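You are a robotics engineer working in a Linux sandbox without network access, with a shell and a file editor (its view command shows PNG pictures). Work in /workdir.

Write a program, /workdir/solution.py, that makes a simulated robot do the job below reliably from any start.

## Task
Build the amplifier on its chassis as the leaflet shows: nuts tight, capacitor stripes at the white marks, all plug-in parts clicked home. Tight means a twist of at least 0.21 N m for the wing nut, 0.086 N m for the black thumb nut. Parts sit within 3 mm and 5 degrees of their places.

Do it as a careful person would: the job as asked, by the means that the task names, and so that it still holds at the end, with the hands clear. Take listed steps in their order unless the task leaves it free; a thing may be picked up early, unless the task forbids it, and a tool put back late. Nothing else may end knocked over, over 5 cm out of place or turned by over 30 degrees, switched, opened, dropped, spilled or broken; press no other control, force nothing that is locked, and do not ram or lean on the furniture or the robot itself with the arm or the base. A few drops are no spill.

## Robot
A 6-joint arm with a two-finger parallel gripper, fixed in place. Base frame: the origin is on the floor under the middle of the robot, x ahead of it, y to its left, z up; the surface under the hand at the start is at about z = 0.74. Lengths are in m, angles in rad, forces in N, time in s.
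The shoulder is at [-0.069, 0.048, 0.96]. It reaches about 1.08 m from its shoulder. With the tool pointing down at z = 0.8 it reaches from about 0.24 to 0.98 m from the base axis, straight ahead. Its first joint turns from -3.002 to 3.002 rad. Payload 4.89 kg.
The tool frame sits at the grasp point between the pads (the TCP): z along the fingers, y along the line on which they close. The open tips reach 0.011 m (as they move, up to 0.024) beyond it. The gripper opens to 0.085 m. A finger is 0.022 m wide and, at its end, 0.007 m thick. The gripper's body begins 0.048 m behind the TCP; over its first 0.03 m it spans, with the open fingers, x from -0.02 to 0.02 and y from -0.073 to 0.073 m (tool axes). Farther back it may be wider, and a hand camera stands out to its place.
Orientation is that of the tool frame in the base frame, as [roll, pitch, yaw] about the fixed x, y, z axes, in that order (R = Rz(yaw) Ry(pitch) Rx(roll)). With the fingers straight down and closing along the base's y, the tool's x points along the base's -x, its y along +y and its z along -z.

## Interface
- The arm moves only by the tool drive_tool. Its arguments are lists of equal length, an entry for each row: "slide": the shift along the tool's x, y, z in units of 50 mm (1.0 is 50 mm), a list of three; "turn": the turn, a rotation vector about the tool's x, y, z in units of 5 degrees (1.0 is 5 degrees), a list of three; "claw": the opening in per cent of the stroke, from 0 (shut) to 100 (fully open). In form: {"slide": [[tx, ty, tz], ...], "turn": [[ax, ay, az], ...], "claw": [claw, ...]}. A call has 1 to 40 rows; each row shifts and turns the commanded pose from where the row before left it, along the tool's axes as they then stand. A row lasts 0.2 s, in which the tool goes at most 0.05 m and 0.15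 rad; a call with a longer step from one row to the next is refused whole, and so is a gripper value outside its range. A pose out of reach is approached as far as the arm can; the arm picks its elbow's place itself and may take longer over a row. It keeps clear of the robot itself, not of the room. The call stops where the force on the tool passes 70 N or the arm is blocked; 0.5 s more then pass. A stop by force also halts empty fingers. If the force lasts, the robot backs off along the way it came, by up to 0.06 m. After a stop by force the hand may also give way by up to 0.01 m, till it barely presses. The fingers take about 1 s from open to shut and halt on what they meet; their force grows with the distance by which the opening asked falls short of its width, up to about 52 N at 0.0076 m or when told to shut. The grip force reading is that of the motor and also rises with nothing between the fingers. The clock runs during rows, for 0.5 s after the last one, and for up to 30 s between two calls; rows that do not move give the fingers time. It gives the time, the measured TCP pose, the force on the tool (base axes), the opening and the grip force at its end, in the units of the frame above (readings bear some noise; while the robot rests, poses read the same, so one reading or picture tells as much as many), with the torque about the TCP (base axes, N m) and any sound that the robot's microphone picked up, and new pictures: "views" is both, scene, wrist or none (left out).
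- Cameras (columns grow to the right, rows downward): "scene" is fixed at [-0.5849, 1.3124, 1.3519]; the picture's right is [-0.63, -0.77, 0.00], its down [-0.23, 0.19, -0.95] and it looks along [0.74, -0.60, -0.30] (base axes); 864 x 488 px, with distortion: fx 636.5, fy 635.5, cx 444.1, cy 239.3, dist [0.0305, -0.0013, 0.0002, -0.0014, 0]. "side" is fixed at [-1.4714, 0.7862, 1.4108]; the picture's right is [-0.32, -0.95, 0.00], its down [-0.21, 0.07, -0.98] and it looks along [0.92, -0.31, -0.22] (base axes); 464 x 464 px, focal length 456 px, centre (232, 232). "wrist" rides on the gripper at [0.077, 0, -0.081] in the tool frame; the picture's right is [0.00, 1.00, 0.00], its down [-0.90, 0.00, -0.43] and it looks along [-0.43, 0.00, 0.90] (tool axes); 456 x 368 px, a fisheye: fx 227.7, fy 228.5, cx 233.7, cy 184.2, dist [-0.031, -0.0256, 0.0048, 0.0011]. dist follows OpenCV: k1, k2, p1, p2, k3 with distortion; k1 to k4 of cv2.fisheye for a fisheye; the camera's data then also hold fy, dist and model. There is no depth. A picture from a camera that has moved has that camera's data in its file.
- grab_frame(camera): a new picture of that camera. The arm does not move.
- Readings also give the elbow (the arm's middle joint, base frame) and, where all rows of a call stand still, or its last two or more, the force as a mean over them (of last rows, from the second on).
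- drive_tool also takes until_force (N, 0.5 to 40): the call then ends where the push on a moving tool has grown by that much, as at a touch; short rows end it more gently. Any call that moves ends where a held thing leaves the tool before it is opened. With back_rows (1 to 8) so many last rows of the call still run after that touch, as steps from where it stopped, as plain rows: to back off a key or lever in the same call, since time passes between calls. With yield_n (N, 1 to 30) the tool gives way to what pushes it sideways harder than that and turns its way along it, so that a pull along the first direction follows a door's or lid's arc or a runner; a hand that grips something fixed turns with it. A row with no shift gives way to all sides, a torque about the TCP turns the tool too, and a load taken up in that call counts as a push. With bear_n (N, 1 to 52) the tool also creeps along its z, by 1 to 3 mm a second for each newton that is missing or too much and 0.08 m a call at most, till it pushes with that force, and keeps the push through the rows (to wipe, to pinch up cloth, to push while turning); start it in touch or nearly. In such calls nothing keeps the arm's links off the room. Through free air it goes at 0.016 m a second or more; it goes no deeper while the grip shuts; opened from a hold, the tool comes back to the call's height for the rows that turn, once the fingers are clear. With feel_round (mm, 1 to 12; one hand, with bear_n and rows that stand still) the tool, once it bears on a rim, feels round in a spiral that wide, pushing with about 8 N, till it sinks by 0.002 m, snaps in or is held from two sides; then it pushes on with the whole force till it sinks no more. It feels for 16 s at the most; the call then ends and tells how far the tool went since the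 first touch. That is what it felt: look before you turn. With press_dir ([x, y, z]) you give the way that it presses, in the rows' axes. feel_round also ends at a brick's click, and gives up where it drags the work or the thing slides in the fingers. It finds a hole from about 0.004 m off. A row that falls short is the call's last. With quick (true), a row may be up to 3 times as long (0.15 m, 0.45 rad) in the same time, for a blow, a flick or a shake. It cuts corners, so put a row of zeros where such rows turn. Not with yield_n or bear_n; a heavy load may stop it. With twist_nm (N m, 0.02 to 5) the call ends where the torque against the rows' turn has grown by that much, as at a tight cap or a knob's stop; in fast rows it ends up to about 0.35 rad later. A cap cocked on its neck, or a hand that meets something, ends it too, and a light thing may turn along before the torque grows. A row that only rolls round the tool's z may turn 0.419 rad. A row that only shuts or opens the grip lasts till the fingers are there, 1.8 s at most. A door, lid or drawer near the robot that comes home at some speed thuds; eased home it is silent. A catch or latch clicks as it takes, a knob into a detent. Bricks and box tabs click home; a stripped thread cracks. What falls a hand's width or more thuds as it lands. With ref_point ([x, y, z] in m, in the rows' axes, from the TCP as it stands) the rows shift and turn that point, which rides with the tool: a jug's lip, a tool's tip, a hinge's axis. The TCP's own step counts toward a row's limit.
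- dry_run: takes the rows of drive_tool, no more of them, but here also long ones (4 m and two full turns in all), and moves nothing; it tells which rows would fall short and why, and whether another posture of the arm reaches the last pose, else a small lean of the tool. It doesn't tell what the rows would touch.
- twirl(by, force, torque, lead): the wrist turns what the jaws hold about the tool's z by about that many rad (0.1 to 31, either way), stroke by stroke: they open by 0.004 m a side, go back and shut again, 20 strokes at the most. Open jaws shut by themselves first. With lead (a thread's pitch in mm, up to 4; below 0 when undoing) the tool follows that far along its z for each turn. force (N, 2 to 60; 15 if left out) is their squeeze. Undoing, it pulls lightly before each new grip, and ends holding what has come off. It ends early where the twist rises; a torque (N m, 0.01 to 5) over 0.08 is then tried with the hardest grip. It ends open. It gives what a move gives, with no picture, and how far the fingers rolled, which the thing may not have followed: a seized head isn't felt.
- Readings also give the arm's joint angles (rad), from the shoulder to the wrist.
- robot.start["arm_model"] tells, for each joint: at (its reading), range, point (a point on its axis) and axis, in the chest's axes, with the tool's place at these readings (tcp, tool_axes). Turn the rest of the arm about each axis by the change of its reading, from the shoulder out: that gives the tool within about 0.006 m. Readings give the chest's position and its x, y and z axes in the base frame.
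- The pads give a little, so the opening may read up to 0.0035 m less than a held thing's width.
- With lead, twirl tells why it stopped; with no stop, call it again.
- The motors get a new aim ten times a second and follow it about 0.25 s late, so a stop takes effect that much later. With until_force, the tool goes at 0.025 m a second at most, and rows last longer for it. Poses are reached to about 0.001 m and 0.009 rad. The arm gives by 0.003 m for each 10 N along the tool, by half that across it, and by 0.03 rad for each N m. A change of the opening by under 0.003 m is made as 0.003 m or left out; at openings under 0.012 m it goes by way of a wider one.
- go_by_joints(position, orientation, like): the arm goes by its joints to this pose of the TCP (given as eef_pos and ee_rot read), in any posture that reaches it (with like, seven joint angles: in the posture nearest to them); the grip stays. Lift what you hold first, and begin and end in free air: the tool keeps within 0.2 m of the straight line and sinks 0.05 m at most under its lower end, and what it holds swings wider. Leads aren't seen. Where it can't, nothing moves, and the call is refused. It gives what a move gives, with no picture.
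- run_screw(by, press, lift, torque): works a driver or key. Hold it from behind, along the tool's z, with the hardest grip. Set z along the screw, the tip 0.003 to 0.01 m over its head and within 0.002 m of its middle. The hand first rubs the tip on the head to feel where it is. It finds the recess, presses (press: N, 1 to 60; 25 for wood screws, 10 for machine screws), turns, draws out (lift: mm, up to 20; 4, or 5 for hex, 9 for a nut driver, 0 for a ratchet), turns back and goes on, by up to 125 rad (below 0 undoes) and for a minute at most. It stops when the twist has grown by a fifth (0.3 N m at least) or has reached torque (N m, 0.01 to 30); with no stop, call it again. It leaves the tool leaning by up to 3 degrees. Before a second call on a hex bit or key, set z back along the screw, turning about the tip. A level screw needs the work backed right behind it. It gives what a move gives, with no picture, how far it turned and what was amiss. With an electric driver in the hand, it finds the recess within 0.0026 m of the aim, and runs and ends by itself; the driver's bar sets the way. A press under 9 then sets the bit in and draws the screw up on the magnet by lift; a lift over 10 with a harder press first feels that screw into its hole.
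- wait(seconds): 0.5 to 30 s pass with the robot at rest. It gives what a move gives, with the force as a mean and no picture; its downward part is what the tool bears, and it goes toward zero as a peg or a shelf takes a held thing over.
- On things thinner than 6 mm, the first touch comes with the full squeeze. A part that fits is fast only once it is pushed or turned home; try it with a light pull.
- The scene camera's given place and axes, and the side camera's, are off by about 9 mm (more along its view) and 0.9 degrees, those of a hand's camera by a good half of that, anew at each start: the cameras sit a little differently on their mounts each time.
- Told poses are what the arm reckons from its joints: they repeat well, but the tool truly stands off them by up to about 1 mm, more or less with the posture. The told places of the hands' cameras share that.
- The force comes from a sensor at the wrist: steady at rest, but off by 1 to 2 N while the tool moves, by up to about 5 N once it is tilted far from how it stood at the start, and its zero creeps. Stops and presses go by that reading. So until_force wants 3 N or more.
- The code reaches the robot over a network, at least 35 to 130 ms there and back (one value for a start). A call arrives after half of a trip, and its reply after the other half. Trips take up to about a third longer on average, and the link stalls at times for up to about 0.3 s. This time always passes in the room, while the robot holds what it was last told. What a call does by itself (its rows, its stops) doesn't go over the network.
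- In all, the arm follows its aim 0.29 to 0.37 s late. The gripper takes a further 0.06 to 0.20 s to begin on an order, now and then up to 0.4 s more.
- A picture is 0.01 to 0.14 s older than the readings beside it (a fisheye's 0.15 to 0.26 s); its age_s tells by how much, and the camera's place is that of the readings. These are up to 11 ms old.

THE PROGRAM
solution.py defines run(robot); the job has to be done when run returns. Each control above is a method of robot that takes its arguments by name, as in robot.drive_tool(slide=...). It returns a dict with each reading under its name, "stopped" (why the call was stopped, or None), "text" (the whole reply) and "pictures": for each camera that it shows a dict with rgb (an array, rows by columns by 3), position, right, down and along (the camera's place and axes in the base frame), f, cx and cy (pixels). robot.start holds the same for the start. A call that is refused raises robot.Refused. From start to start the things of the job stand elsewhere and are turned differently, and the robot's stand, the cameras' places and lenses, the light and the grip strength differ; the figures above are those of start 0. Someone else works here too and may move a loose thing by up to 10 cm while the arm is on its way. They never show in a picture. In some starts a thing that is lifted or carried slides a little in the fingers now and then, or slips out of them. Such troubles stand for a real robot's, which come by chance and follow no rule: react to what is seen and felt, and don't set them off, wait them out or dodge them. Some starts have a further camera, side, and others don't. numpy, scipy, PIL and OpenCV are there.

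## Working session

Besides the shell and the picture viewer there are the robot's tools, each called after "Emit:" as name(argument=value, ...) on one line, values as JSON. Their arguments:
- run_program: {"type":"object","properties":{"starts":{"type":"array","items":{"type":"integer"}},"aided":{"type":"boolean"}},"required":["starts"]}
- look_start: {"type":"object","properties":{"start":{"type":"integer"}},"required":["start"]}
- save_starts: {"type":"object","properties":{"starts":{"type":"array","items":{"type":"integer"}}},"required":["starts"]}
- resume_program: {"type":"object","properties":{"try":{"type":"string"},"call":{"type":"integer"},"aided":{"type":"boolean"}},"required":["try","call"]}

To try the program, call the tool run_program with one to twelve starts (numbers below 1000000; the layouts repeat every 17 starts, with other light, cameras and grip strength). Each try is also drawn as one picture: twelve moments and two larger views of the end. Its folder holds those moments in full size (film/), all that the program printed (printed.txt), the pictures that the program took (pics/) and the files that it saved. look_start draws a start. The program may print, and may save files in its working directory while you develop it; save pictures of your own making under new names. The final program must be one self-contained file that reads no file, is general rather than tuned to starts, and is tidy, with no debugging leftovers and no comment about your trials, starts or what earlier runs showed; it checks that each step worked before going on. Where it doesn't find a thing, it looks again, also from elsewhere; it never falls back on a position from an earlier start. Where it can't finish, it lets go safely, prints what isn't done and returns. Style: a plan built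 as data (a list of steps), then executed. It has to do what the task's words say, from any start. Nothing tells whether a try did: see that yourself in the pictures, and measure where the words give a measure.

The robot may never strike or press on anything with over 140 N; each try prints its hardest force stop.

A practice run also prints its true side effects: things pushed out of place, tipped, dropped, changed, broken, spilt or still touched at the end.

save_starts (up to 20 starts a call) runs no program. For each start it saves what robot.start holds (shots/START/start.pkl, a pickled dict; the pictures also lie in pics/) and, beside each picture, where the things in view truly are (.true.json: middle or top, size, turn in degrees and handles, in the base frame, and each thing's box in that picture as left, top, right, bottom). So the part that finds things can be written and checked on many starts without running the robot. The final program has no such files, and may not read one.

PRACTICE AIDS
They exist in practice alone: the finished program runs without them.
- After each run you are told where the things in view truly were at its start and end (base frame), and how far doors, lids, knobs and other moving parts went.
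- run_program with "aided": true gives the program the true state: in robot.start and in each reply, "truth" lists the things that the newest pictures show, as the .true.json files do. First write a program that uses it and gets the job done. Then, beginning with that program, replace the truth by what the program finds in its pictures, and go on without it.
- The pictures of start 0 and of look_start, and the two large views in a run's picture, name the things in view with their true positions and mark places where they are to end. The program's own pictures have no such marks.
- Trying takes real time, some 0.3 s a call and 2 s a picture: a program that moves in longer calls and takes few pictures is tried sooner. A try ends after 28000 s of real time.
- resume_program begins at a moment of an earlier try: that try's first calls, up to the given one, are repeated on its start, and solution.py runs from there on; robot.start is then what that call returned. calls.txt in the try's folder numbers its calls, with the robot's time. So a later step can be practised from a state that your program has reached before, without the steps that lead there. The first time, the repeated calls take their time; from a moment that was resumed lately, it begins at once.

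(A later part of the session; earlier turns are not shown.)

```bash
cd /workdir; cut -c1-200 runs/043_start58/log.txt | sed -n '2,22p'; echo; cut -c1-200 runs/043_start59/log.txt | grep -vE "hold|base|lined|sink" | sed -n '2,52p'; python - <<'E'
import cv2,numpy as np,glob
f=sorted(glob.glob('runs/043_start58/o*_ex*'))[1:3]+sorted(glob.glob('runs/043_start59/o*_exclamp*'))[1:3]
im=[cv2.imread(x) for x in f]; cv2.imwrite('pics/c.jpg',np.vstack([np.hstack(im[:2]),np.hstack(im[2:])]))
E
```

```text
35 == rubber pad on the bolt clock 73 real 72
43  examine rubber pad->rubber pad merit 1.08 at [-324.6, -34.3, 22.0] moved [-1.3, -1.0, -0.0] z [-0.0, -0.0, 1.0]  | true ubber pad d[0.7, 0.3, 0.8] tilt 0
43  take cost -0.70 lean 0/0 w56 tip [-0.0, 0.0, 4.0]
52    hover [0.2, -0.0, -0.0] 0.45 last 0.56 gap 0.0552 F [-0.8, -0.8, -0.1]
53   stop: TEST DROP: the held thing left the tool [-0.5, 0.0, 0.3] 0.0848
53 !! Setback: the arm stopped: TEST DROP: the held thing left the tool.
54 == rubber pad on the bolt clock 125 real 109
62   FALL at [-117.9, -0.1, 87.1] truly [([-131.8, -0.4, 33.2], 65)]
62  enter 4 views rubber pad [(0.5, [-134.2, 5.0, 10.2])] 1s
66  examine rubber pad->rubber pad merit 0.83 at [-116.4, 3.4, 12.9] moved [11.5, -13.7, 2.7] z [0.4, 0.0, 0.9]  
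66  take cost 0.05 lean 23/0 w56 tip [8.0, 0.0, 1.0]
74 !! Setback: the fingers did not close on the rubber pad.
75 == rubber pad on the bolt clock 165 real 143
79  examine rubber pad->rubber pad merit 1.00 at [-135.0, 7.7, 10.2] moved [-10.4, 16.2, -2.7] z [0.0, 0.0, 1.0]  | true ubber pad d[3.5, 9.0, -23.0] tilt 67
79  take cost -0.25 lean 0/0 w56 tip [0.0, 0.0, 1.0]
88 !! Setback: the fingers did not close on the rubber pad.
89 == rubber pad on the bolt clock 198 real 166
93  examine rubber pad->rubber pad merit 0.91 at [-124.8, -1.1, 12.4] moved [0.7, -13.8, 2.2] z [0.1, -0.4, 0.9]  | true ubber pad d[4.5, -4.4, -20.8] tilt 67
93  take cost -0.21 lean 23/0 w56 tip [8.0, 0.0, 1.0]
101 !! Setback: the fingers did not close on the rubber pad.
102 == rubber pad on the bolt clock 225 real 187

35 == rubber pad on the bolt clock 71 real 71
43  examine rubber pad->rubber pad merit 1.12 at [-269.7, 24.0, 22.0] moved [-0.1, -1.5, -0.0] z [0.0, -0.0, 1.0]  | true ubber pad d[0.9, -0.5, -0.1] tilt 0
43  take cost -0.70 lean 0/0 w56 tip [0.0, 0.0, -0.0]
52    hover [-0.1, -0.1, -0.0] 0.46 last 0.47 gap 0.0558 F [-0.4, 0.3, -0.6]
53   stop: TEST DROP: the held thing left the tool [-0.2, 0.0, -0.3] 0.085
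53 !! Setback: the arm stopped: TEST DROP: the held thing left the tool.
54 == rubber pad on the bolt clock 124 real 109
62   FALL at [-117.7, 0.2, 87.7] truly [([-154.1, 10.2, 18.1], 18)]
62  enter 4 views rubber pad [(0.62, [-157.2, 12.6, 10.2])] 1s
66  examine rubber pad->rubber pad merit 1.13 at [-153.0, 10.5, 17.8] moved [1.5, -4.4, 7.6] z [-0.2, 0.2, 1.0]  | true ubber pad d[1.0, -0.5, -0.3] tilt 18
66  take cost -0.29 lean 18/0 w56 tip [-0.0, 0.0, 3.0]
75    hover [-0.1, -0.0, 0.0] 0.78 last 0.82 gap 0.0562 F [0.1, -1.9, 0.5]
92  examine rubber pad->rubber pad merit 1.29 at [-133.8, -171.3, 2.0] moved [-0.9, -1.1, 0.3] z [0.0, -0.0, 1.0]  | true ubber pad d[0.0, 0.3, -0.1] tilt 0
92  take cost -0.60 lean 0/0 w56 tip [0.0, 0.0, -0.0]
101    hover [0.1, -0.1, -0.0] 0.48 last 0.44 gap 0.0562 F [-0.4, 0.4, -0.5]
137 == ring transformer on the pad clock 262 real 247
145  examine ring transformer->ring transformer merit 1.33 at [-343.7, -203.5, 14.9] moved [-0.4, -0.6, -0.0] z [-0.0, -0.0, 1.0]  | true ansformer d[1.0, -0.9, -0.2] tilt 0
145  take cost -1.00 lean 0/0 w58 tip [0.0, 0.0, 6.0]
154    hover [-0.0, 0.1, -0.0] 0.73 last 0.73 gap 0.0566 F [-0.2, 0.3, -3.8]
155   stop: TEST DROP: the held thing left the tool [-0.8, 0.6, 0.0] 0.0846
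155 !! Setback: the arm stopped: TEST DROP: the held thing left the tool.
156 == ring transformer on the pad clock 303 real 277
164   FALL at [-117.6, 0.2, 93.9] truly [([-217.0, -52.9, 15.1], 0)]
164  enter 4 views ring transformer [(0.6, [-216.3, -53.6, 14.9])] 1s
168  examine ring transformer->ring transformer merit 1.32 at [-217.0, -52.6, 14.9] moved [0.3, 1.2, -0.0] z [-0.0, -0.0, 1.0]  | true ansformer d[0.3, 0.2, -0.2] tilt 0
168  take cost -1.00 lean 0/0 w58 tip [0.0, 0.0, 3.0]
177    hover [0.1, 0.1, -0.0] 0.74 last 0.71 gap 0.0566 F [0.0, 0.0, -3.4]
179   stop: stopped in row 11: the force on the tool changed by as much  [0.5, -0.1, -2.7] 0.0566
180   stop: stopped in row 3: the force on the tool changed by as much a [0.4, -0.2, -2.5] 0.0566
187  examine ring transformer->ring transformer merit 1.30 at [-293.6, -103.3, 14.9] moved [0.6, -0.1, -8.5] z [0.0, -0.0, 1.0]  | true ansformer d[0.2, -0.5, -0.2] tilt 0
187  take cost -1.00 lean 0/0 w58 tip [0.0, 0.0, 6.0]
197 !! Setback: the ring transformer does not come up.
198 == ring transformer on the pad clock 396 real 362
206  enter 2 views ring transformer [(0.55, [-238.2, -173.0, 14.9])] 0s
206  examine ring transformer->ring transformer merit -0.73 at [-293.5, -103.2, 14.9] moved [0.0, 0.0, 0.0] z [-0.0, -0.0, 1.0] DOUBT 
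210  examine ring transformer->ring transformer merit 1.32 at [-236.9, -173.4, 14.9] moved [0.6, -1.2, -0.0] z [-0.0, -0.0, 1.0]  | true ansformer d[0.8, -0.1, -0.2] tilt 0
210  take cost -1.00 lean 0/0 w58 tip [0.0, 0.0, 6.0]
219    hover [0.0, 0.1, -0.0] 0.69 last 0.63 gap 0.0577 F [-0.4, 0.3, -3.9]
253 == clamp disc on the transformer clock 485 real 433
261  examine clamp disc->clamp disc merit 1.04 at [-280.4, 109.2, 22.0] moved [-0.3, 0.1, -0.0] z [-0.0, 0.0, 1.0]  | true lamp disc d[0.4, -0.7, -0.1] tilt 0
261  take cost -0.44 lean 0/0 w48 tip [0.0, 0.0, 1.0]
271    hover [0.2, -0.0, -0.0] 0.39 last 0.34 gap 0.0472 F [0.1, 0.1, -0.6]
272   stop: TEST DROP: the held thing left the tool [-0.2, 0.7, 0.1] 0.0803
272 !! Setback: the arm stopped: TEST DROP: the held thing left the tool.
273 == clamp disc on the transformer clock 527 real 464
281   FALL at [-117.9, 0.5, 88.8] truly [([-108.7, -54.7, 10.1], 0)]
281  enter 4 views clamp disc [(0.54, [3.7, -67.1, 2.0])] 2s
285  examine clamp disc->clamp disc merit 1.03 at [11.9, -52.3, 10.2] moved [16.3, 4.7, 8.2] z [0.0, 0.0, 1.0]  
285  take cost -0.21 lean 0/0 w48 tip [0.0, 0.0, 1.0]
293 !! Setback: the fingers did not close on the clamp disc.
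294 == clamp disc on the transformer clock 567 real 500
```

View /workdir/pics/c.jpg

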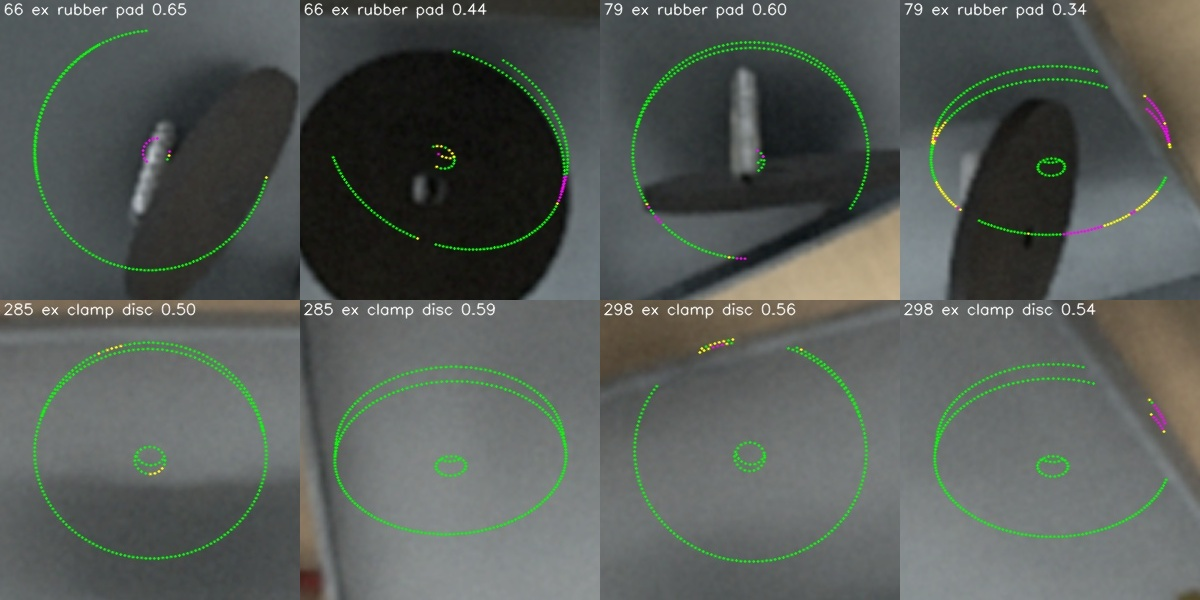

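```bash
cd /workdir && wc -l src/p*.py && ls runs | tail -20 && cat solution.py && cat dev/build.py
```

```text
    89 src/p00_head.py
    49 src/p05_hand.py
   173 src/p10_solid.py
   283 src/p20_fit.py
   162 src/p30_models.py
   159 src/p40_arm.py
   286 src/p50_find.py
   315 src/p60_world.py
    66 src/p70_pilot.py
   269 src/p75_scout.py
   174 src/p80_handler.py
   243 src/p90_job.py
  2268 total
041_start40
041_start41
041_start42
041_start43
041_start44
041_start45
042_start46
042_start47
042_start48
042_start49
042_start50
042_start51
042_start52
042_start53
042_start54
042_start55
042_start56
042_start57
043_start58
043_start59
import sys; sys.path.insert(0,'/workdir/dev')
import job
job.S.pdrop=1
def run(robot): job.run(robot,upto=3)
import glob
parts=[open(f).read().strip('\n') for f in sorted(glob.glob('/workdir/src/p*.py'))]
open('/workdir/solution.py','w').write('\n\n\n'.join(parts)+'\n')
```

```bash
cd /workdir && cat src/p00*.py src/p20*.py
```

```text
"""Builds the stereo amplifier on its chassis, in the order of its leaflet.

Every part has a small solid model. The models are fitted to the hand camera's pictures to find
the parts, and they serve to plan grips and ways that are free. The job is the list PLAN.
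"""
import itertools
import math
from dataclasses import dataclass
from functools import partial

import cv2
import numpy as np
from scipy.spatial.transform import Rotation

MM = 0.001
DEG = math.pi / 180
X, Y, Z = np.eye(3)
BENCH_HEIGHT = 0.74
HIGH = 1.06


class Setback(Exception):
    """Something went otherwise than planned. Another attempt may mend it."""


class Impasse(Exception):
    """Something went wrong that another attempt would only make worse."""


# ---------------------------------------------------------------- poses (4 x 4 matrices)

def shift(x=0.0, y=0.0, z=0.0):
    pose = np.eye(4)
    pose[:3, 3] = x, y, z
    return pose


def turn(vector):
    pose = np.eye(4)
    pose[:3, :3] = Rotation.from_rotvec(vector).as_matrix()
    return pose


def nudge(six):
    """The pose for a shift (three numbers) and a rotation vector (three more)."""
    return shift(*six[:3]) @ turn(six[3:])


def as_six(pose):
    return np.r_[pose[:3, 3], Rotation.from_matrix(pose[:3, :3]).as_rotvec()]


def inverse(pose):
    back = np.eye(4)
    back[:3, :3] = pose[:3, :3].T
    back[:3, 3] = -pose[:3, 3] @ pose[:3, :3]
    return back


def carry(pose, points):
    return np.asarray(points) @ pose[:3, :3].T + pose[:3, 3]


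def place_of(pose):
    return pose[:3, 3]


def turned_about(pose, point, vector):
    return shift(*point) @ turn(vector) @ shift(*-np.asarray(point)) @ pose


def heading(vector):
    return math.atan2(vector[1], vector[0])


def length(vector):
    return float(np.linalg.norm(vector))


def lengths(vectors):
    return np.sqrt(np.einsum('...k,...k->...', vectors, vectors))


def unit(vectors):
    return vectors / np.maximum(lengths(vectors), 1e-12)[..., None]


def wrapped(angle):
    return (angle + math.pi) % math.tau - math.pi
# ---------------------------------------------------------------- pictures

class Lens:
    """What all pictures of the hand camera share: its told place on the tool, and its error."""

    def __init__(self):
        self.told_in_tool, self.readings = CAMERA_IN_TOOL, 0
        self.error = np.eye(4)
        self.blur = 0.8

    def note(self, tool, told):
        """Averages the told place over the readings, which are noisy."""
        self.readings += 1
        offset = as_six(inverse(tool @ self.told_in_tool) @ told)
        self.told_in_tool = self.told_in_tool @ nudge(offset / self.readings)


class View:
    """A picture of the hand camera. earlier is a view from the same place to compare it with."""

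    def __init__(self, picture, lens, gap):
        self.lens, self.gap = lens, gap
        self.raw = np.asarray(picture['rgb'])
        self.focal = np.array([picture['f'], picture.get('fy', picture['f'])])
        self.centre = np.array([picture['cx'], picture['cy']])
        self.bend = np.r_[np.asarray(picture['dist'])[3::-1], 1.0]
        axes = np.array([picture[name] for name in ('right', 'down', 'along')], float).T
        self.told = shift(*picture['position'])
        self.told[:3, :3] = Rotation.from_matrix(axes).as_matrix()
        self.tint = self.bench_colour() / COLOURS[BENCH]
        self.images, self.paints, self.earlier = {}, None, None

    def bench_colour(self):
        """How the lit wood of the bench comes out in this picture."""
        colours = cv2.blur(self.raw, (3, 3))[:260:3, ::3].reshape(-1, 3) + 1.0
        red, green, blue = colours.T
        wood = colours[(red > 60) & (np.abs(green / red - 0.85) < 0.13)
                       & (np.abs(blue / green - 0.76) < 0.16)]
        if len(wood) < 100:
            return COLOURS[BENCH]
        return np.median(wood[wood[:, 0] > 0.9 * np.median(wood[:, 0])], axis=0)

    @property
    def pose(self):
        return self.told @ self.lens.error

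    @property
    def tool(self):
        return self.told @ inverse(self.lens.told_in_tool)

    @property
    def eye(self):
        return place_of(self.pose)

    def image(self, scale=1):
        """The picture in neutral light, smoothed for reading it at every scale-th pixel."""
        if scale not in self.images:
            sigma = math.hypot(0.45, 0.8 * math.sqrt(scale ** 2 - 1))
            self.images[scale] = cv2.GaussianBlur(np.float32(self.raw / self.tint), (0, 0), sigma)
        return self.images[scale]

    def project(self, local):
        radius = np.hypot(local[..., 0], local[..., 1])
        angle = np.arctan2(radius, local[..., 2])
        bent = angle * np.polyval(self.bend, np.minimum(angle, 1.4) ** 2) / np.maximum(radius, 1e-9)
        return self.centre + self.focal * local[..., :2] * bent[..., None]

    def pixels(self, points):
        return self.project(carry(inverse(self.pose), points))

    def rays(self, pixels):
        flat = (pixels - self.centre) / self.focal
        bent = angle = np.maximum(np.linalg.norm(flat, axis=-1, keepdims=True), 1e-9)
        for _ in range(6):
            angle = bent / np.polyval(self.bend, np.minimum(angle, 1.4) ** 2)
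        return np.concatenate([flat / bent * np.sin(angle), np.cos(angle)], -1) @ self.pose[:3, :3].T

    def on_level(self, pixels, height):
        ways = self.rays(np.asarray(pixels, float))
        return self.eye + ways * (height - self.eye[2]) / np.minimum(ways[..., 2:], -1e-3)

    def shows(self, pixels, margin=5):
        """Which pixels lie in the lens's circle and clear of the gripper's body."""
        rows, columns = self.raw.shape[:2]
        u, v = pixels[..., 0], pixels[..., 1]
        aside = np.abs(u - self.centre[0])
        return ((np.minimum(u, v) > margin) & (u < columns - margin) & (v < rows - 45 - margin)
                & (lengths(pixels - self.centre) < 0.96 * self.focal[0] - margin)
                & ((v < 268 - margin) | (aside < 1050 * self.gap - 5)))

    def sample(self, pixels, scale=1):
        grid = pixels.astype(np.float32)
        return cv2.remap(self.image(scale), grid[..., 0], grid[..., 1], cv2.INTER_CUBIC,
                         borderMode=cv2.BORDER_REPLICATE)


# ---------------------------------------------------------------- fitting models to pictures

TAPS = np.arange(-3.0, 3.1)
FINE_TAPS = np.arange(-4.75, 4.8, 0.5)
GRAIN = 3.0


def shaded(paint, normal):
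    return COLOURS[paint] * (0.68 + 0.32 * np.maximum(normal[..., 2:], 0))


class Edges:
    """How well a view bears out a model's edges, for each shift across each of them.

    The colours across an edge are taken as a Gaussian process around the model's colours, which
    lets every face vary in shade and gloss. The evidence is its odds against an arbitrary picture.
    """

    def __init__(self, view, solids, pose, around=(), scale=1, reach=3, spacing=3.5, spread=1):
        self.view = view
        eye = view.eye
        step = spacing * scale * length(place_of(pose) - eye) / view.focal[0]
        found = [s.edges(carry(inverse(pose), eye), step) for s in solids if s.sharp]
        points, ways = np.vstack([f[0] for f in found]), np.vstack([f[1] for f in found])
        self.step, self.all_points = step, points
        world = carry(pose, points)
        pixels = view.pixels(world)
        along = view.pixels(carry(pose, points + ways * MM)) - pixels
        across = unit(along) @ [[0, 1], [-1, 0]]
        scene = [(solids, pose), (finger_solids(view.gap), view.tool), *around]
        far = lengths(world - eye)
        keep = np.flatnonzero(view.shows(pixels) & (lengths(along) * far > 0.07))
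        keep = keep[trace(scene, eye, unit(world[keep] - eye))[0] > far[keep] - 0.3 * MM]
        taps = pixels[keep, None] + across[keep, None] * FINE_TAPS[:, None] * scale
        _, paint, face, normal = trace(scene, eye, view.rays(taps.reshape(-1, 2)))
        paint, face = paint.reshape(-1, len(FINE_TAPS)), face.reshape(-1, len(FINE_TAPS))
        colour = shaded(paint, normal.reshape(*paint.shape, 3))
        half = len(FINE_TAPS) // 2
        good = (face[:, half - 1] != face[:, half]) & ~(paint[:, 3:-3] == HAND).any(1)
        self.kept = keep = keep[good]
        self.points, self.pixels, self.across = points[keep], pixels[keep], across[keep]
        self.shifts = np.arange(-reach, reach + 0.1, 0.5) * scale
        self.scale = scale
        self.evidence = np.zeros((0, len(self.shifts)))
        if len(keep):
            self.evidence = self.weigh(colour[good], paint[good], face[good], reach, spread)

    def weigh(self, colour, paint, face, reach, spread):
        blur = np.exp(-0.5 * ((TAPS[:, None] - FINE_TAPS) / (self.view.lens.blur * spread)) ** 2)
        blur /= blur.sum(1, keepdims=True)
        apart = np.abs(FINE_TAPS[:, None] - FINE_TAPS)
        alike = (face[:, :, None] == face[:, None, :]) * np.exp(-0.5 * (apart / 12) ** 2)
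        size = 3 * len(TAPS)
        cover = np.eye(size) * GRAIN ** 2 + np.kron(blur @ alike @ blur.T, np.eye(3) * 7 ** 2)
        for change in (0.3 * colour, np.repeat(GLOSS[paint][..., None], 3, -1)):
            effect = np.einsum('tf,nfc->ntcf', blur, change).reshape(len(colour), size, -1)
            cover += effect @ alike @ effect.transpose(0, 2, 1)
        anything = np.eye(size) * GRAIN ** 2 + np.kron(blur @ np.exp(-apart / 25) @ blur.T,
                                                       55 ** 2 + np.eye(3) * 22 ** 2)
        offsets = np.arange(TAPS[0] - reach, TAPS[-1] + reach + 0.1, 0.5) * self.scale
        line = self.view.sample(self.pixels[:, None] + self.across[:, None] * offsets[:, None],
                                self.scale)
        windows = np.arange(len(self.shifts))[:, None] + 2 * np.arange(len(TAPS))
        seen = line[:, windows].reshape(len(colour), len(self.shifts), size)

        def likelihood(error, covariance):
            misfit = ((error @ np.linalg.inv(covariance)) * error).sum(-1)
            return (-0.5 * (8 + size) * np.log1p(misfit / 8)
                    - 0.5 * np.linalg.slogdet(covariance)[1][..., None])

        expected = (blur @ colour).reshape(len(colour), 1, size)
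        return (likelihood(seen - expected, cover)
                - likelihood(seen - np.tile(0.7 * COLOURS[BENCH], len(TAPS)), anything))

    def support(self, shifts):
        """The bounded evidence of every edge point at these shifts (points along the last axis)."""
        index = np.rint((shifts - self.shifts[0]) / (0.5 * self.scale)).astype(int)
        index = np.clip(index, 0, len(self.shifts) - 1)
        return np.tanh(self.evidence / 8)[np.arange(len(self.evidence)), index]

    def score(self):
        return float(self.support(np.zeros(len(self.evidence))).sum() / (len(self.evidence) + 3))

    def best_slide(self):
        """The shift of the whole model in the picture that fits best, and its score."""
        steps = self.shifts[::2]
        slides = np.array([s for s in itertools.product(steps, steps) if length(s) <= steps[-1]])
        scores = self.support(slides @ self.across.T).sum(1) / (len(self.evidence) + 3)
        return slides[scores.argmax()], float(scores.max())

    def matches(self, predicted, slack):
        """The likeliest shift of each edge point near the predicted one, and its weight."""
        rows = np.arange(len(self.evidence))
        pull = 0.5 * ((self.shifts - predicted[:, None]) / (slack * self.scale)) ** 2
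        best = np.clip((self.evidence - pull).argmax(1), 1, len(self.shifts) - 2)
        before, peak, after = (self.evidence[rows, best + k] for k in (-1, 0, 1))
        bend = np.maximum(2 * peak - before - after, 1e-6)
        within = np.clip((after - before) / (2 * bend), -1, 1)
        weight = bend / (bend + 1.5) / (1 + np.exp(-np.clip(peak / 2, -20, 20)))
        return self.shifts[best] + within * 0.5 * self.scale, weight * (np.abs(within) < 1)

    def predicted(self, camera_from_model):
        moved = self.view.project(carry(camera_from_model, self.points)) - self.pixels
        return (moved * self.across).sum(1)


def settle(edge_sets, poses_for, leeway, values=None):
    """The values for which poses_for(values), one pose of the model in each view's camera frame,
    fits the edges best. leeway is how far each value is expected to lie from zero."""
    leeway = np.asarray(leeway, float)
    values = np.zeros(len(leeway)) if values is None else values

    def predict(trial):
        return [e.predicted(pose) for e, pose in zip(edge_sets, poses_for(trial))]

    scale = np.concatenate([np.full(len(e.points), e.scale) for e in edge_sets])
    base = np.concatenate(predict(values))
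    slopes = np.array([(np.concatenate(predict(values + 1e-5 * axis)) - base) / 1e-5
                       for axis in np.eye(len(values))]).T / scale[:, None]
    for slack in (2.0, 1.2, 0.8, 0.5, 0.4, 0.4):
        predicted = predict(values)
        found = [e.matches(p, slack) for e, p in zip(edge_sets, predicted)]
        error = (np.concatenate([f[0] for f in found]) - np.concatenate(predicted)) / scale
        weight = np.concatenate([f[1] for f in found]) / (1 + (error / slack) ** 2) / 0.6 ** 2
        normal = slopes.T @ (slopes * weight[:, None]) + np.diag(leeway ** -2)
        values = values + np.linalg.solve(normal, slopes.T @ (weight * error) - values / leeway ** 2)
    return values


def moved(pose, values, pivot, axes=np.eye(3)):
    """The pose, shifted and turned about a point by six values along some axes."""
    return shift(*axes @ values[:3]) @ turned_about(pose, pivot, axes @ values[3:])


def middle_of(solids):
    corners = np.vstack([solid.corners for solid in solids])
    return (corners.min(0) + corners.max(0)) / 2


ON_LEVEL = (0.01, 0.01, 1e-6, 1e-6, 1e-6, 0.3)
COARSE_TO_FINE = ((2, 3), (1, 3), (1, 2))
WIDE_TO_FINE = ((3, 4), *COARSE_TO_FINE)


def fit_pose(views, solids, pose, leeway=ON_LEVEL, around=(), stages=COARSE_TO_FINE, axes=np.eye(3)):
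    """The pose near the given one that fits the views best, and its score from -1 to 1."""
    pivot, values = carry(pose, middle_of(solids)), np.zeros(6)

    def poses_for(trial):
        return [inverse(view.pose) @ moved(pose, trial, pivot, axes) for view in views]

    for scale, reach in stages:
        edges = [Edges(view, solids, moved(pose, values, pivot, axes), around, scale, reach)
                 for view in views]
        values = settle(edges, poses_for, leeway, values)
    support = np.concatenate([e.support(e.predicted(p)) for e, p in zip(edges, poses_for(values))])
    return moved(pose, values, pivot, axes), float(support.sum() / (len(support) + 3))


def slid_into_place(view, solids, pose, around=(), scale=2, reach=5):
    """The pose after the level shift that fits the view best, and its score."""
    slide, score = Edges(view, solids, pose, around, scale, reach, spacing=2.5).best_slide()
    middle = carry(pose, middle_of(solids))
    return shift(*view.on_level(view.pixels(middle) + slide, middle[2]) - middle) @ pose, score


def fit_lens(lens, sightings):
    """Finds where the camera truly sits from (views, solids, pose) of things that stand still.

    Returns the things' poses.
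    """
    poses = [pose for _, _, pose in sightings]
    leeway = [0.005] * 3 + [0.02] * 3 + [0.01, 0.01, 0.005, 1e-6, 1e-6, 0.1] * len(poses)
    pairs = [(k, view) for k, (views, _, _) in enumerate(sightings) for view in views]
    for scale, reach in ((2, 4), (1.5, 3), (1, 3), (1, 2)):
        def things(trial):
            return [moved(pose, trial[6 * k + 6:6 * k + 12], place_of(pose))
                    for k, pose in enumerate(poses)]

        def poses_for(trial):
            placed, error = things(trial), lens.error @ nudge(trial[:6])
            return [inverse(view.told @ error) @ placed[k] for k, view in pairs]

        values = settle([Edges(view, sightings[k][1], poses[k], (), scale, reach, spacing=5)
                         for k, view in pairs], poses_for, leeway)
        poses, lens.error = things(values), lens.error @ nudge(values[:6])
    return poses
```

```bash
cd /workdir && cat src/p05*.py src/p10*.py src/p30*.py
```

```text
# ---------------------------------------------------------------- the gripper's shape

STROKE = 0.085
FINGER_LINK = 0.05715
CAMERA_IN_TOOL = shift(0.0774, 0.0, -0.0814) @ turn(-25.5 * DEG * Y) @ turn(90 * DEG * Z)


def link_angle(gap):
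    return math.asin(gap / 2 / FINGER_LINK - 0.096)


def tip_depth(gap):
    """How far the finger tips reach beyond the TCP at this opening."""
    return 0.011 + FINGER_LINK * (math.cos(link_angle(gap)) - math.cos(link_angle(STROKE)))


def finger_solids(gap):
    tip, half = tip_depth(gap) / MM, gap / 2 / MM
    return [Solid('hand', size, span, (0, side * (half + size[1] / 2)))
            for side in (-1, 1)
            for size, span in (((22, 7.5), (tip - 38, tip)), ((16, 13), (tip - 38, tip - 14)),
                               ((28, 32), (tip - 80, tip - 40)))]


def finger_points(gap):
    """Points on both fingers' skin, and the room that each of them wants."""
    tip, half = tip_depth(gap) / MM, gap / 2 / MM
    points = []
    for back, wide, thick, room, count in (
            (0, 11, 7.5, 0.4, 7), (2, 11, 7.5, 0.4, 3), (4, 11, 7.5, 0.4, 3), (6, 11, 8, 0.4, 3),
            (9, 11, 9, 0.6, 5), (14, 11, 13, 0.8, 5), (22, 11, 13, 1, 3), (30, 11, 14, 1, 3),
            (40, 14, 31, 1, 5), (52, 19, 33, 3, 3), (68, 19, 36, 3, 3)):
        points += [(x * wide, side * (half + y * thick), tip - back, room)
                   for x in np.linspace(-1, 1, count) for side in (-1, 1)
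                   for y in ((0, 0.33, 0.67, 1) if back in (0, 40) else (0, 1))]
    return np.array(points) * MM


# Balls (x, y, z, radius) that hold the gripper's body and the camera, with room to spare.
HAND_BALLS = np.array([(0, y, -68, 25) for y in (-45, -22, 0, 22, 45)]
                      + [(0, 0, z, 44) for z in (-105, -135, -165, -195)]
                      + [(84, 0, -92, 25), (58, 0, -106, 20), (-30, 0, -95, 26)]) * MM


def finger_balls(gap):
    """Balls that hold the fingers on their way through the air."""
    tip, half = tip_depth(gap) / MM, gap / 2 / MM
    return np.array([(0, side * (half + out), tip - back, radius) for side in (-1, 1) for back, out, radius
                     in ((4, 4, 16), (22, 7, 18), (48, 16, 27), (72, 18, 29))]) * MM
# ---------------------------------------------------------------- solid models

# Colour under neutral light, and how far highlights may stray from it.
PAINTS = {
    'bench': ((182, 156, 118), 8), 'hand': ((40, 37, 33), 15), 'wood': ((140, 108, 72), 7),
    'chassis': ((96, 105, 111), 14), 'brass': ((110, 92, 42), 20), 'steel': ((148, 146, 140), 42),
    'black': ((48, 45, 41), 13), 'white': ((196, 190, 176), 22), 'grey': ((118, 114, 108), 20),
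    'green': ((45, 96, 57), 11), 'blue': ((55, 82, 136), 26), 'navy': ((54, 51, 53), 17),
    'red': ((122, 48, 41), 19), 'yellow': ((192, 156, 55), 22), 'orange': ((165, 88, 40), 18),
    'fins': ((126, 124, 118), 36), 'gold': ((160, 130, 55), 12), 'paper': ((205, 200, 192), 15),
}
PAINT_NAMES = list(PAINTS)
COLOURS = np.array([colour for colour, _ in PAINTS.values()], float)
GLOSS = np.array([gloss for _, gloss in PAINTS.values()], float)
BENCH, HAND, WOOD, BLACK = (PAINT_NAMES.index(name) for name in ('bench', 'hand', 'wood', 'black'))


class Circle:
    def __init__(self, radius):
        self.radius = radius
        self.corners = radius * np.array([[math.cos(a), math.sin(a)]
                                          for a in np.arange(12) * math.tau / 12])

    def crossing(self, start, ways):
        """Where rays enter and leave, with the normal and the number of the side at the entry."""
        a, b = np.maximum((ways ** 2).sum(1), 1e-12), ways @ start
        square = b * b - a * (start @ start - self.radius ** 2)
        root = np.sqrt(np.maximum(square, 0))
        enter = np.where(square > 0, (-b - root) / a, 1e3)
        leave = np.where(square > 0, (-b + root) / a, -1e3)
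        normal = (start + ways * enter[:, None]) / self.radius
        return enter, leave, normal, np.zeros(len(ways), int)

    def rim(self, spacing):
        count = max(8, int(math.tau * self.radius / spacing))
        angles = (np.arange(count) + 0.5) * math.tau / count
        out = np.c_[np.cos(angles), np.sin(angles)]
        return self.radius * out, out @ [[0, 1], [-1, 0]]

    def uprights(self, eye):
        spread = math.acos(min(1.0, self.radius / max(length(eye), 1e-9)))
        angles = heading(eye) + np.array([-spread, spread])
        return self.radius * np.c_[np.cos(angles), np.sin(angles)]

    def distance(self, points):
        return np.hypot(points[:, 0], points[:, 1]) - self.radius


class Polygon:
    """Convex, with its corners counter-clockwise."""

    def __init__(self, corners):
        self.corners = np.array(corners, float)
        self.sides = np.roll(self.corners, -1, 0) - self.corners
        self.normals = unit(self.sides) @ [[0, -1], [1, 0]]
        self.offsets = (self.normals * self.corners).sum(1)

    def crossing(self, start, ways):
        slope = ways @ self.normals.T
        t = (self.offsets - self.normals @ start) / np.where(np.abs(slope) < 1e-9, 1e-9, slope)
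        entries = np.where(slope <= -1e-9, t, -1e3)
        side = entries.argmax(1)
        return entries.max(1), np.where(slope > -1e-9, t, 1e3).min(1), self.normals[side], side

    def rim(self, spacing):
        points, ways = [], []
        for corner, side in zip(self.corners, self.sides):
            count = max(1, int(length(side) / spacing))
            points.append(corner + np.outer((np.arange(count) + 0.5) / count, side))
            ways.append(np.tile(unit(side), (count, 1)))
        return np.vstack(points), np.vstack(ways)

    def uprights(self, eye):
        return self.corners

    def distance(self, points):
        return (self.normals @ points.T - self.offsets[:, None]).max(0)


def outline(size):
    """From millimetres: a diameter, a rectangle's two sides, or a list of corners."""
    if np.ndim(size) == 0:
        return Circle(size * MM / 2)
    if np.ndim(size) == 1:
        return Polygon(np.array([[-1, -1], [1, -1], [1, 1], [-1, 1]]) * size * MM / 2)
    return Polygon(np.array(size) * MM)


class Solid:
    """An outline drawn out along one axis from span[0] to span[1] (mm), perhaps with a bore."""

    def __init__(self, paint, size, span, at=(0, 0), bore=None, axis=2, sharp=True):
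        self.paint = PAINT_NAMES.index(paint)
        self.outline = outline(size)
        self.bore = None if bore is None else outline(bore)
        self.low, self.high = span[0] * MM, span[1] * MM
        self.axes = np.roll(np.eye(3), 2 - axis, 0)
        self.origin = np.array([at[0], at[1], 0]) * MM
        self.sharp = sharp
        self.corners = self.outward(self.drawn_out(self.outline.corners, (self.low, self.high)))
        self.middle = (self.corners.min(0) + self.corners.max(0)) / 2
        self.radius = lengths(self.corners - self.middle).max() * 1.04

    @staticmethod
    def drawn_out(points, heights):
        return np.vstack([np.c_[points, np.full(len(points), h)] for h in heights])

    def inward(self, points):
        return points @ self.axes.T - self.origin

    def outward(self, points):
        return (points + self.origin) @ self.axes

    def cast(self, eye, ways):
        """For each ray: the depth of its hit (inf for none), the normal and the face's number."""
        start, ways = self.inward(eye), ways @ self.axes.T
        rise = np.where(np.abs(ways[:, 2]) < 1e-9, 1e-9, ways[:, 2])
        ends = np.array([(self.low - start[2]) / rise, (self.high - start[2]) / rise])
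        enter, leave, normal, side = self.outline.crossing(start[:2], ways[:, :2])
        on_end = ends.min(0) > enter
        depth, leave = np.maximum(enter, ends.min(0)), np.minimum(leave, ends.max(0))
        normal = np.where(on_end[:, None], np.outer(-np.sign(rise), Z), np.c_[normal, 0 * rise])
        face = np.where(on_end, 0, 2 + side)
        if self.bore is not None:
            first, last, _, _ = self.bore.crossing(start[:2], ways[:, :2])
            inside = (first <= depth) & (depth < last)
            depth, face = np.where(inside, last, depth), np.where(inside, 1, face)
            normal[inside] = 0
        return np.where((depth < leave) & (depth > 0), depth, np.inf), normal @ self.axes, face

    def edges(self, eye, spacing):
        """Points on the edges that may show from the eye, and the edges' directions."""
        points, ways = [], []
        for shape in filter(None, (self.outline, self.bore)):
            rim, along = shape.rim(spacing)
            points.append(self.drawn_out(rim, (self.low, self.high)))
            ways.append(self.drawn_out(along, (0, 0)))
        count = int((self.high - self.low) / spacing)
        if count:
            heights = self.low + (np.arange(count) + 0.5) / count * (self.high - self.low)
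            points.append(self.drawn_out(self.outline.uprights(self.inward(eye)[:2]), heights))
            ways.append(np.tile(Z, (len(points[-1]), 1)))
        return self.outward(np.vstack(points)), np.vstack(ways) @ self.axes

    def distance(self, points):
        local = self.inward(points)
        across = self.outline.distance(local[:, :2])
        if self.bore is not None:
            across = np.maximum(across, -self.bore.distance(local[:, :2]))
        along = np.maximum(self.low - local[:, 2], local[:, 2] - self.high)
        return (np.hypot(np.maximum(across, 0), np.maximum(along, 0))
                + np.minimum(np.maximum(across, along), 0))


def trace(scene, eye, ways):
    """Casts rays into a list of (solids, pose): depth, paint, face number and normal of each."""
    depth = np.full(len(ways), np.inf)
    paint, face = np.full(len(ways), BENCH), np.zeros(len(ways), int)
    normal = np.tile(Z, (len(ways), 1))
    number = 0
    for solids, pose in scene:
        start, local = carry(inverse(pose), eye), ways @ pose[:3, :3]
        for solid in solids:
            number += 16
            towards = solid.middle - start
            near = np.flatnonzero((local @ towards) ** 2 > towards @ towards - solid.radius ** 2)
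            if len(near):
                t, out, side = solid.cast(start, local[near])
                first = t < depth[near] - 1e-6
                hit = near[first]
                depth[hit], paint[hit], face[hit] = t[first], solid.paint, number + side[first]
                normal[hit] = out[first] @ pose[:3, :3].T
    return depth, paint, face, normal
# ---------------------------------------------------------------- the kit (millimetres)

UPRIGHT, INVERTED = np.eye(4), turn(math.pi * X)
X_UP, X_DOWN = turn(-90 * DEG * Y), turn(90 * DEG * Y)
Y_UP, Y_DOWN = turn(90 * DEG * X), turn(-90 * DEG * X)
SPINS = 24


class Grip:
    """Two opposite faces of a part: the axis through them, their distance and their extent.

    The pads must cover the least share of that extent. A grip with a cost is a makeshift for a
    part that lies far off or close to another.
    """

    def __init__(self, axis, width, corner, opposite, least=0.25, cost=0.0):
        self.axis, self.width, self.least, self.cost = axis, width * MM, least, cost
        steps = [np.linspace(a, b, 1 if a == b else 7) for a, b in zip(corner, opposite)]
        self.patch = np.array(list(itertools.product(*steps))) * MM


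@dataclass(eq=False)
class Kind:
    """A part's frame has its origin under its middle and z along the way it is put on.

    colours: the paints to look out for; stances: the ways it can rest; twins: how many turns about
    z leave it the same; two_ended: so does turning it over; cylinder: it can be gripped from all
    round; rests: how high over the bench it may be laid out; sure: the merit that close views of
    it must reach; squeeze: how far under its width the fingers are told to shut; tilts: the angles
    about x from which it rights itself.
    """
    name: str
    colours: str
    solids: list
    grips: list = ()
    stances: tuple = (UPRIGHT,)
    twins: int = 1
    two_ended: bool = False
    cylinder: bool = False
    rests: tuple = (0.0,)
    sure: float = 0.5
    squeeze: float = 0.01
    tilts: tuple = (0.0,)

    def __post_init__(self):
        self.corners = np.vstack([solid.corners for solid in self.solids])
        self.middle = (self.corners.min(0) + self.corners.max(0)) / 2
        self.radius = lengths(self.corners - self.middle).max()
        self.skin = np.vstack([solid.edges(np.ones(3), 0.014)[0] for solid in self.solids])

    def middle_at(self, pose):
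        return carry(pose, self.middle)

    def lowest(self, pose):
        return carry(pose, self.corners)[:, 2].min()

    def highest(self, pose):
        return carry(pose, self.corners)[:, 2].max()

    def resting(self, orientation, place, level):
        """The pose with this orientation whose middle is over a place and that rests on a level."""
        pose = shift(*-self.middle_at(orientation)) @ orientation
        return shift(place[0], place[1], level - self.lowest(pose)) @ pose

    def turned_over(self, pose):
        return pose @ turned_about(UPRIGHT, self.middle * Z, math.pi * X)

    def same_as(self, pose):
        """All poses in which the part fills the same place."""
        ends = [pose] + [self.turned_over(pose)] * self.two_ended
        return [end @ turn(k * math.tau / self.twins * Z) for end in ends for k in range(self.twins)]


DARK, PALE = 'black navy', 'steel grey white fins paper chassis'
STUDS = [(x, y) for x in (-96, 96) for y in (-61, 61)]
BOARD_X, BOLT_X = 47, -118
WING_OUTLINE = np.array([(1.2, 5), (8.7, 5), (15.8, 11), (15.6, 16), (6, 16)])
STRIPE = [(5.8, -2.65), (11.7, -4.7), (12.5, 0), (11.7, 4.7), (5.8, 2.65)]
STRIPE_TOP = 40.2
POTS = (-20, 5, 30)

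CHASSIS = Kind('chassis', 'chassis', [
    Solid('chassis', (323, 163), (4, 8.2), sharp=False),
    Solid('chassis', (323.8, 3), (4, 38.7), (0, 80.7)),
    Solid('chassis', (323.8, 3), (4, 17.2), (0, -80.7)),
    *[Solid('chassis', (3, 158.4), (4, 17.2), (x, 0)) for x in (-160.4, 160.4)],
    *[Solid('brass', 9.3, (8, 20), (BOARD_X + x, y)) for x, y in STUDS],
    *[Solid('steel', 3.5, (20, 27.5), (BOARD_X + x, y)) for x, y in STUDS],
    Solid('steel', 3.2, (8, 53), (BOLT_X, 0)),
    *[Solid(paint, 9.4, (82.2, 93.8), (27.9, 50 + 24 * k), axis=1)
      for k, paint in enumerate(('red', 'black', 'red', 'black'))]])
PAD = Kind('rubber pad', DARK, [Solid('black', 56, (0, 4), bore=6.3)], [Grip(Y, 56, (0, 0, 0), (0, 0, 4))],
           twins=SPINS, two_ended=True, cylinder=True, rests=(0.02, 0.0), sure=0.7, squeeze=0.006)
RING = Kind('ring transformer', 'orange red', [
    Solid('orange', 57.5, (0.6, 29.3), bore=10, sharp=False), Solid('black', 23.4, (0, 29.9), bore=7.6)],
    [Grip(Y, 57.5, (0, 0, 8), (0, 0, 22))], twins=SPINS, two_ended=True, cylinder=True)
DISC = Kind('clamp disc', PALE, [Solid('steel', 48, (0, 4), bore=6.2)], [Grip(Y, 48, (0, 0, 0), (0, 0, 4))],
            twins=SPINS, two_ended=True, cylinder=True, rests=(0.02, 0.0), squeeze=0.006)
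WING_NUT = Kind('wing nut', PALE, [
    Solid('steel', 12, (0, 9), bore=4), Solid('steel', WING_OUTLINE, (-1.75, 1.75), axis=1),
    Solid('steel', WING_OUTLINE[::-1] * (1, -1), (-1.75, 1.75), axis=1)],
    [Grip(X, 32, (0, -4, 11.5), (0, 4, 15.5), least=0.7),
     Grip(Z, 16, (-8, -4, 8), (8, 4, 8), least=0.85, cost=2),
     Grip(Y, 3.5, (-8, 0, 11), (8, 0, 16), least=0.6, cost=2)],
    (*[Y_UP @ turn(roll * DEG * Z) for roll in (0, -16, 16)], UPRIGHT, INVERTED),
    twins=2, sure=0.36, tilts=(0, -15 * DEG, 15 * DEG))
BOARD = Kind('main board', 'green', [
    Solid('green', (210, 140), (0, 2)),
    *[Solid('black', 32, (2, 10), (-15, y), bore=26) for y in (-40, 40)],
    *[Solid('white', (5, 10), (2, 10), (3, y)) for y in (-40, 40)],
    Solid('fins', (20, 12), (2, 26), (-15, 0)),
    Solid('black', (36, 20), (2, 8), (-66, 28), bore=(30, 14)),
    Solid('black', (38, 38), (2, 5), (-66, -30)),
    *[Solid('steel', size, (5, top), (-66 + end * x, fuse + y)) for end in (-1, 1) for fuse in (-41, -19)
      for size, top, x, y in (((6, 2.9), 12.3, 13, -5.2), ((6, 2.9), 12.3, 13, 5.2),
                              ((6, 6.5), 9, 13, 0), ((2.2, 7.2), 11.9, 17.8, 0))],
    *[Solid('white', (10, 48), (2, 10), (x, 30), bore=(3, 41)) for x in (30, 68)],
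    *[Solid('white', (15, 29), (2, 7), (x, -34), bore=(9, 23)) for x in (22, 74)]],
    [Grip(Y, 12, (-25, 0, 10), (-5, 0, 26)), Grip(X, 20, (-15, -6, 10), (-15, 6, 26))])
THUMB_NUT = Kind('thumb nut', DARK, [
    Solid('black', 8.8, (0, 8.4), bore=4.3), Solid('black', 15.2, (8.4, 18.6)),
    Solid('black', 13.2, (18.6, 20), bore=4.3)],
    [Grip(Y, 15.6, (0, 0, 8.5), (0, 0, 20)), Grip(Z, 20, (-3, -3, 10), (3, 3, 10), cost=2)],
    (X_UP, UPRIGHT, INVERTED), twins=SPINS, cylinder=True, sure=0.77)
FUSE = Kind('fuse', PALE, [
    Solid('white', 5.8, (6.7, 25.3)), Solid('steel', 6.2, (0, 6.7)), Solid('steel', 6.2, (25.3, 32))],
    [Grip(Z, 32, (-2, -2, 16), (2, 2, 16)), Grip(Y, 6, (-2, 0, 14), (2, 0, 18), cost=2)], (X_UP,),
    twins=SPINS, two_ended=True, cylinder=True, rests=(0.01, 0.0), squeeze=0.005)
RELAY = Kind('relay', 'blue', [Solid('black', (28.8, 12.8), (0, 3.5)), Solid('blue', (28.3, 12), (3.5, 26.3))],
             [Grip(X, 29, (0, -6, 8), (0, 6, 27)), Grip(Y, 13, (-10, 0, 8), (10, 0, 27)),
              Grip(Z, 26.6, (-8, -5, 13.3), (8, 5, 13.3), cost=2)],
             (Y_UP, UPRIGHT, X_UP, INVERTED), twins=2)
COVER = Kind('fuse cover', 'yellow gold', [Solid('yellow', (44.8, 44.8), (0, 18.4))],
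             [Grip(Y, 45, (-10, 0, 4), (10, 0, 19))], twins=4)
CAPACITOR = Kind('capacitor', f'{DARK} {PALE}', [
    Solid('navy', 23.9, (0, 39)), Solid('navy', 25, (4, 4.01), sharp=False),
    Solid('white', STRIPE, (1.5, STRIPE_TOP))],
    [Grip(Y, 24.4, (0, 0, 10), (0, 0, 40)), Grip(Z, 40, (-6, -6, 20), (6, 6, 20), cost=2)],
    (X_UP, UPRIGHT, INVERTED), cylinder=True)
CARD = Kind('amplifier card', f'red gold {PALE}', [
    Solid('gold', (2, 40.3), (0.1, 8.6)), Solid('red', (2, 50.1), (8.6, 43.6)),
    Solid('fins', (3, 38.2), (15.6, 43.5), (2.5, 0)), Solid('black', (2.6, 16), (20, 36), (-2.3, 0)),
    *[Solid('fins', (6.6, 1.4), (15.6, 43.5), (7.3, 4.6 * k), sharp=abs(k) == 4) for k in range(-4, 5)]],
    [Grip(Y, 38, (4, 0, 20), (10.5, 0, 40)), Grip(Y, 50, (-1, 0, 20), (1, 0, 40), cost=2),
     Grip(Z, 43.6, (-1, -8, 21.8), (1, 8, 21.8), cost=2)], (X_UP, X_DOWN))
CONTROL = Kind('control board', 'blue', [
    Solid('blue', (80, 30), (9, 11)), Solid('yellow', (7, 22), (11, 21), (-35, 0)),
    *[Solid('black', (8, 22), (0, 9), (x, 0)) for x in (-26, 26)],
    *[Solid('steel', (13, 13), (11, 18.4), (x, 0)) for x in POTS],
    *[Solid('steel', 6, (18.4, 31), (x, 0)) for x in POTS]],
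    [Grip(Y, 13, (-1, 0, 12.5), (11, 0, 18.4)), Grip(X, 6, (5, 0, 20), (5, 0, 31), cost=2)])
GREY_KNOB, ORANGE_KNOB = (
    Kind(f'{paint} knob', colours, [Solid(paint, 15.6, (0, 10.4)), Solid(paint, 14.4, (10.4, 14.9))],
         [Grip(Y, 16, (0, 0, 2), (0, 0, 12)), Grip(Z, 15, (-4, -4, 7.5), (4, 4, 7.5), cost=2)],
         (UPRIGHT, X_UP), twins=SPINS, cylinder=True)
    for paint, colours in (('grey', f'navy {PALE}'), ('orange', 'orange red')))

CARD_RACK = Kind('card rack', 'wood', [
    Solid('wood', (90, 64), (0, 8)),
    *[Solid('wood', (9.6, 48.5), (8, 16), (x, 0), bore=(3, 42)) for x in (-27.5, 17.5)],
    *[Solid('wood', (6, 24), (8, 24), (x, 0)) for x in (-19.7, 25.3)]])
LEAFLET = Kind('leaflet', 'paper', [Solid('paper', [(0, 0), (190, 0), (146, 265)], (-212, 212), axis=0)])
```

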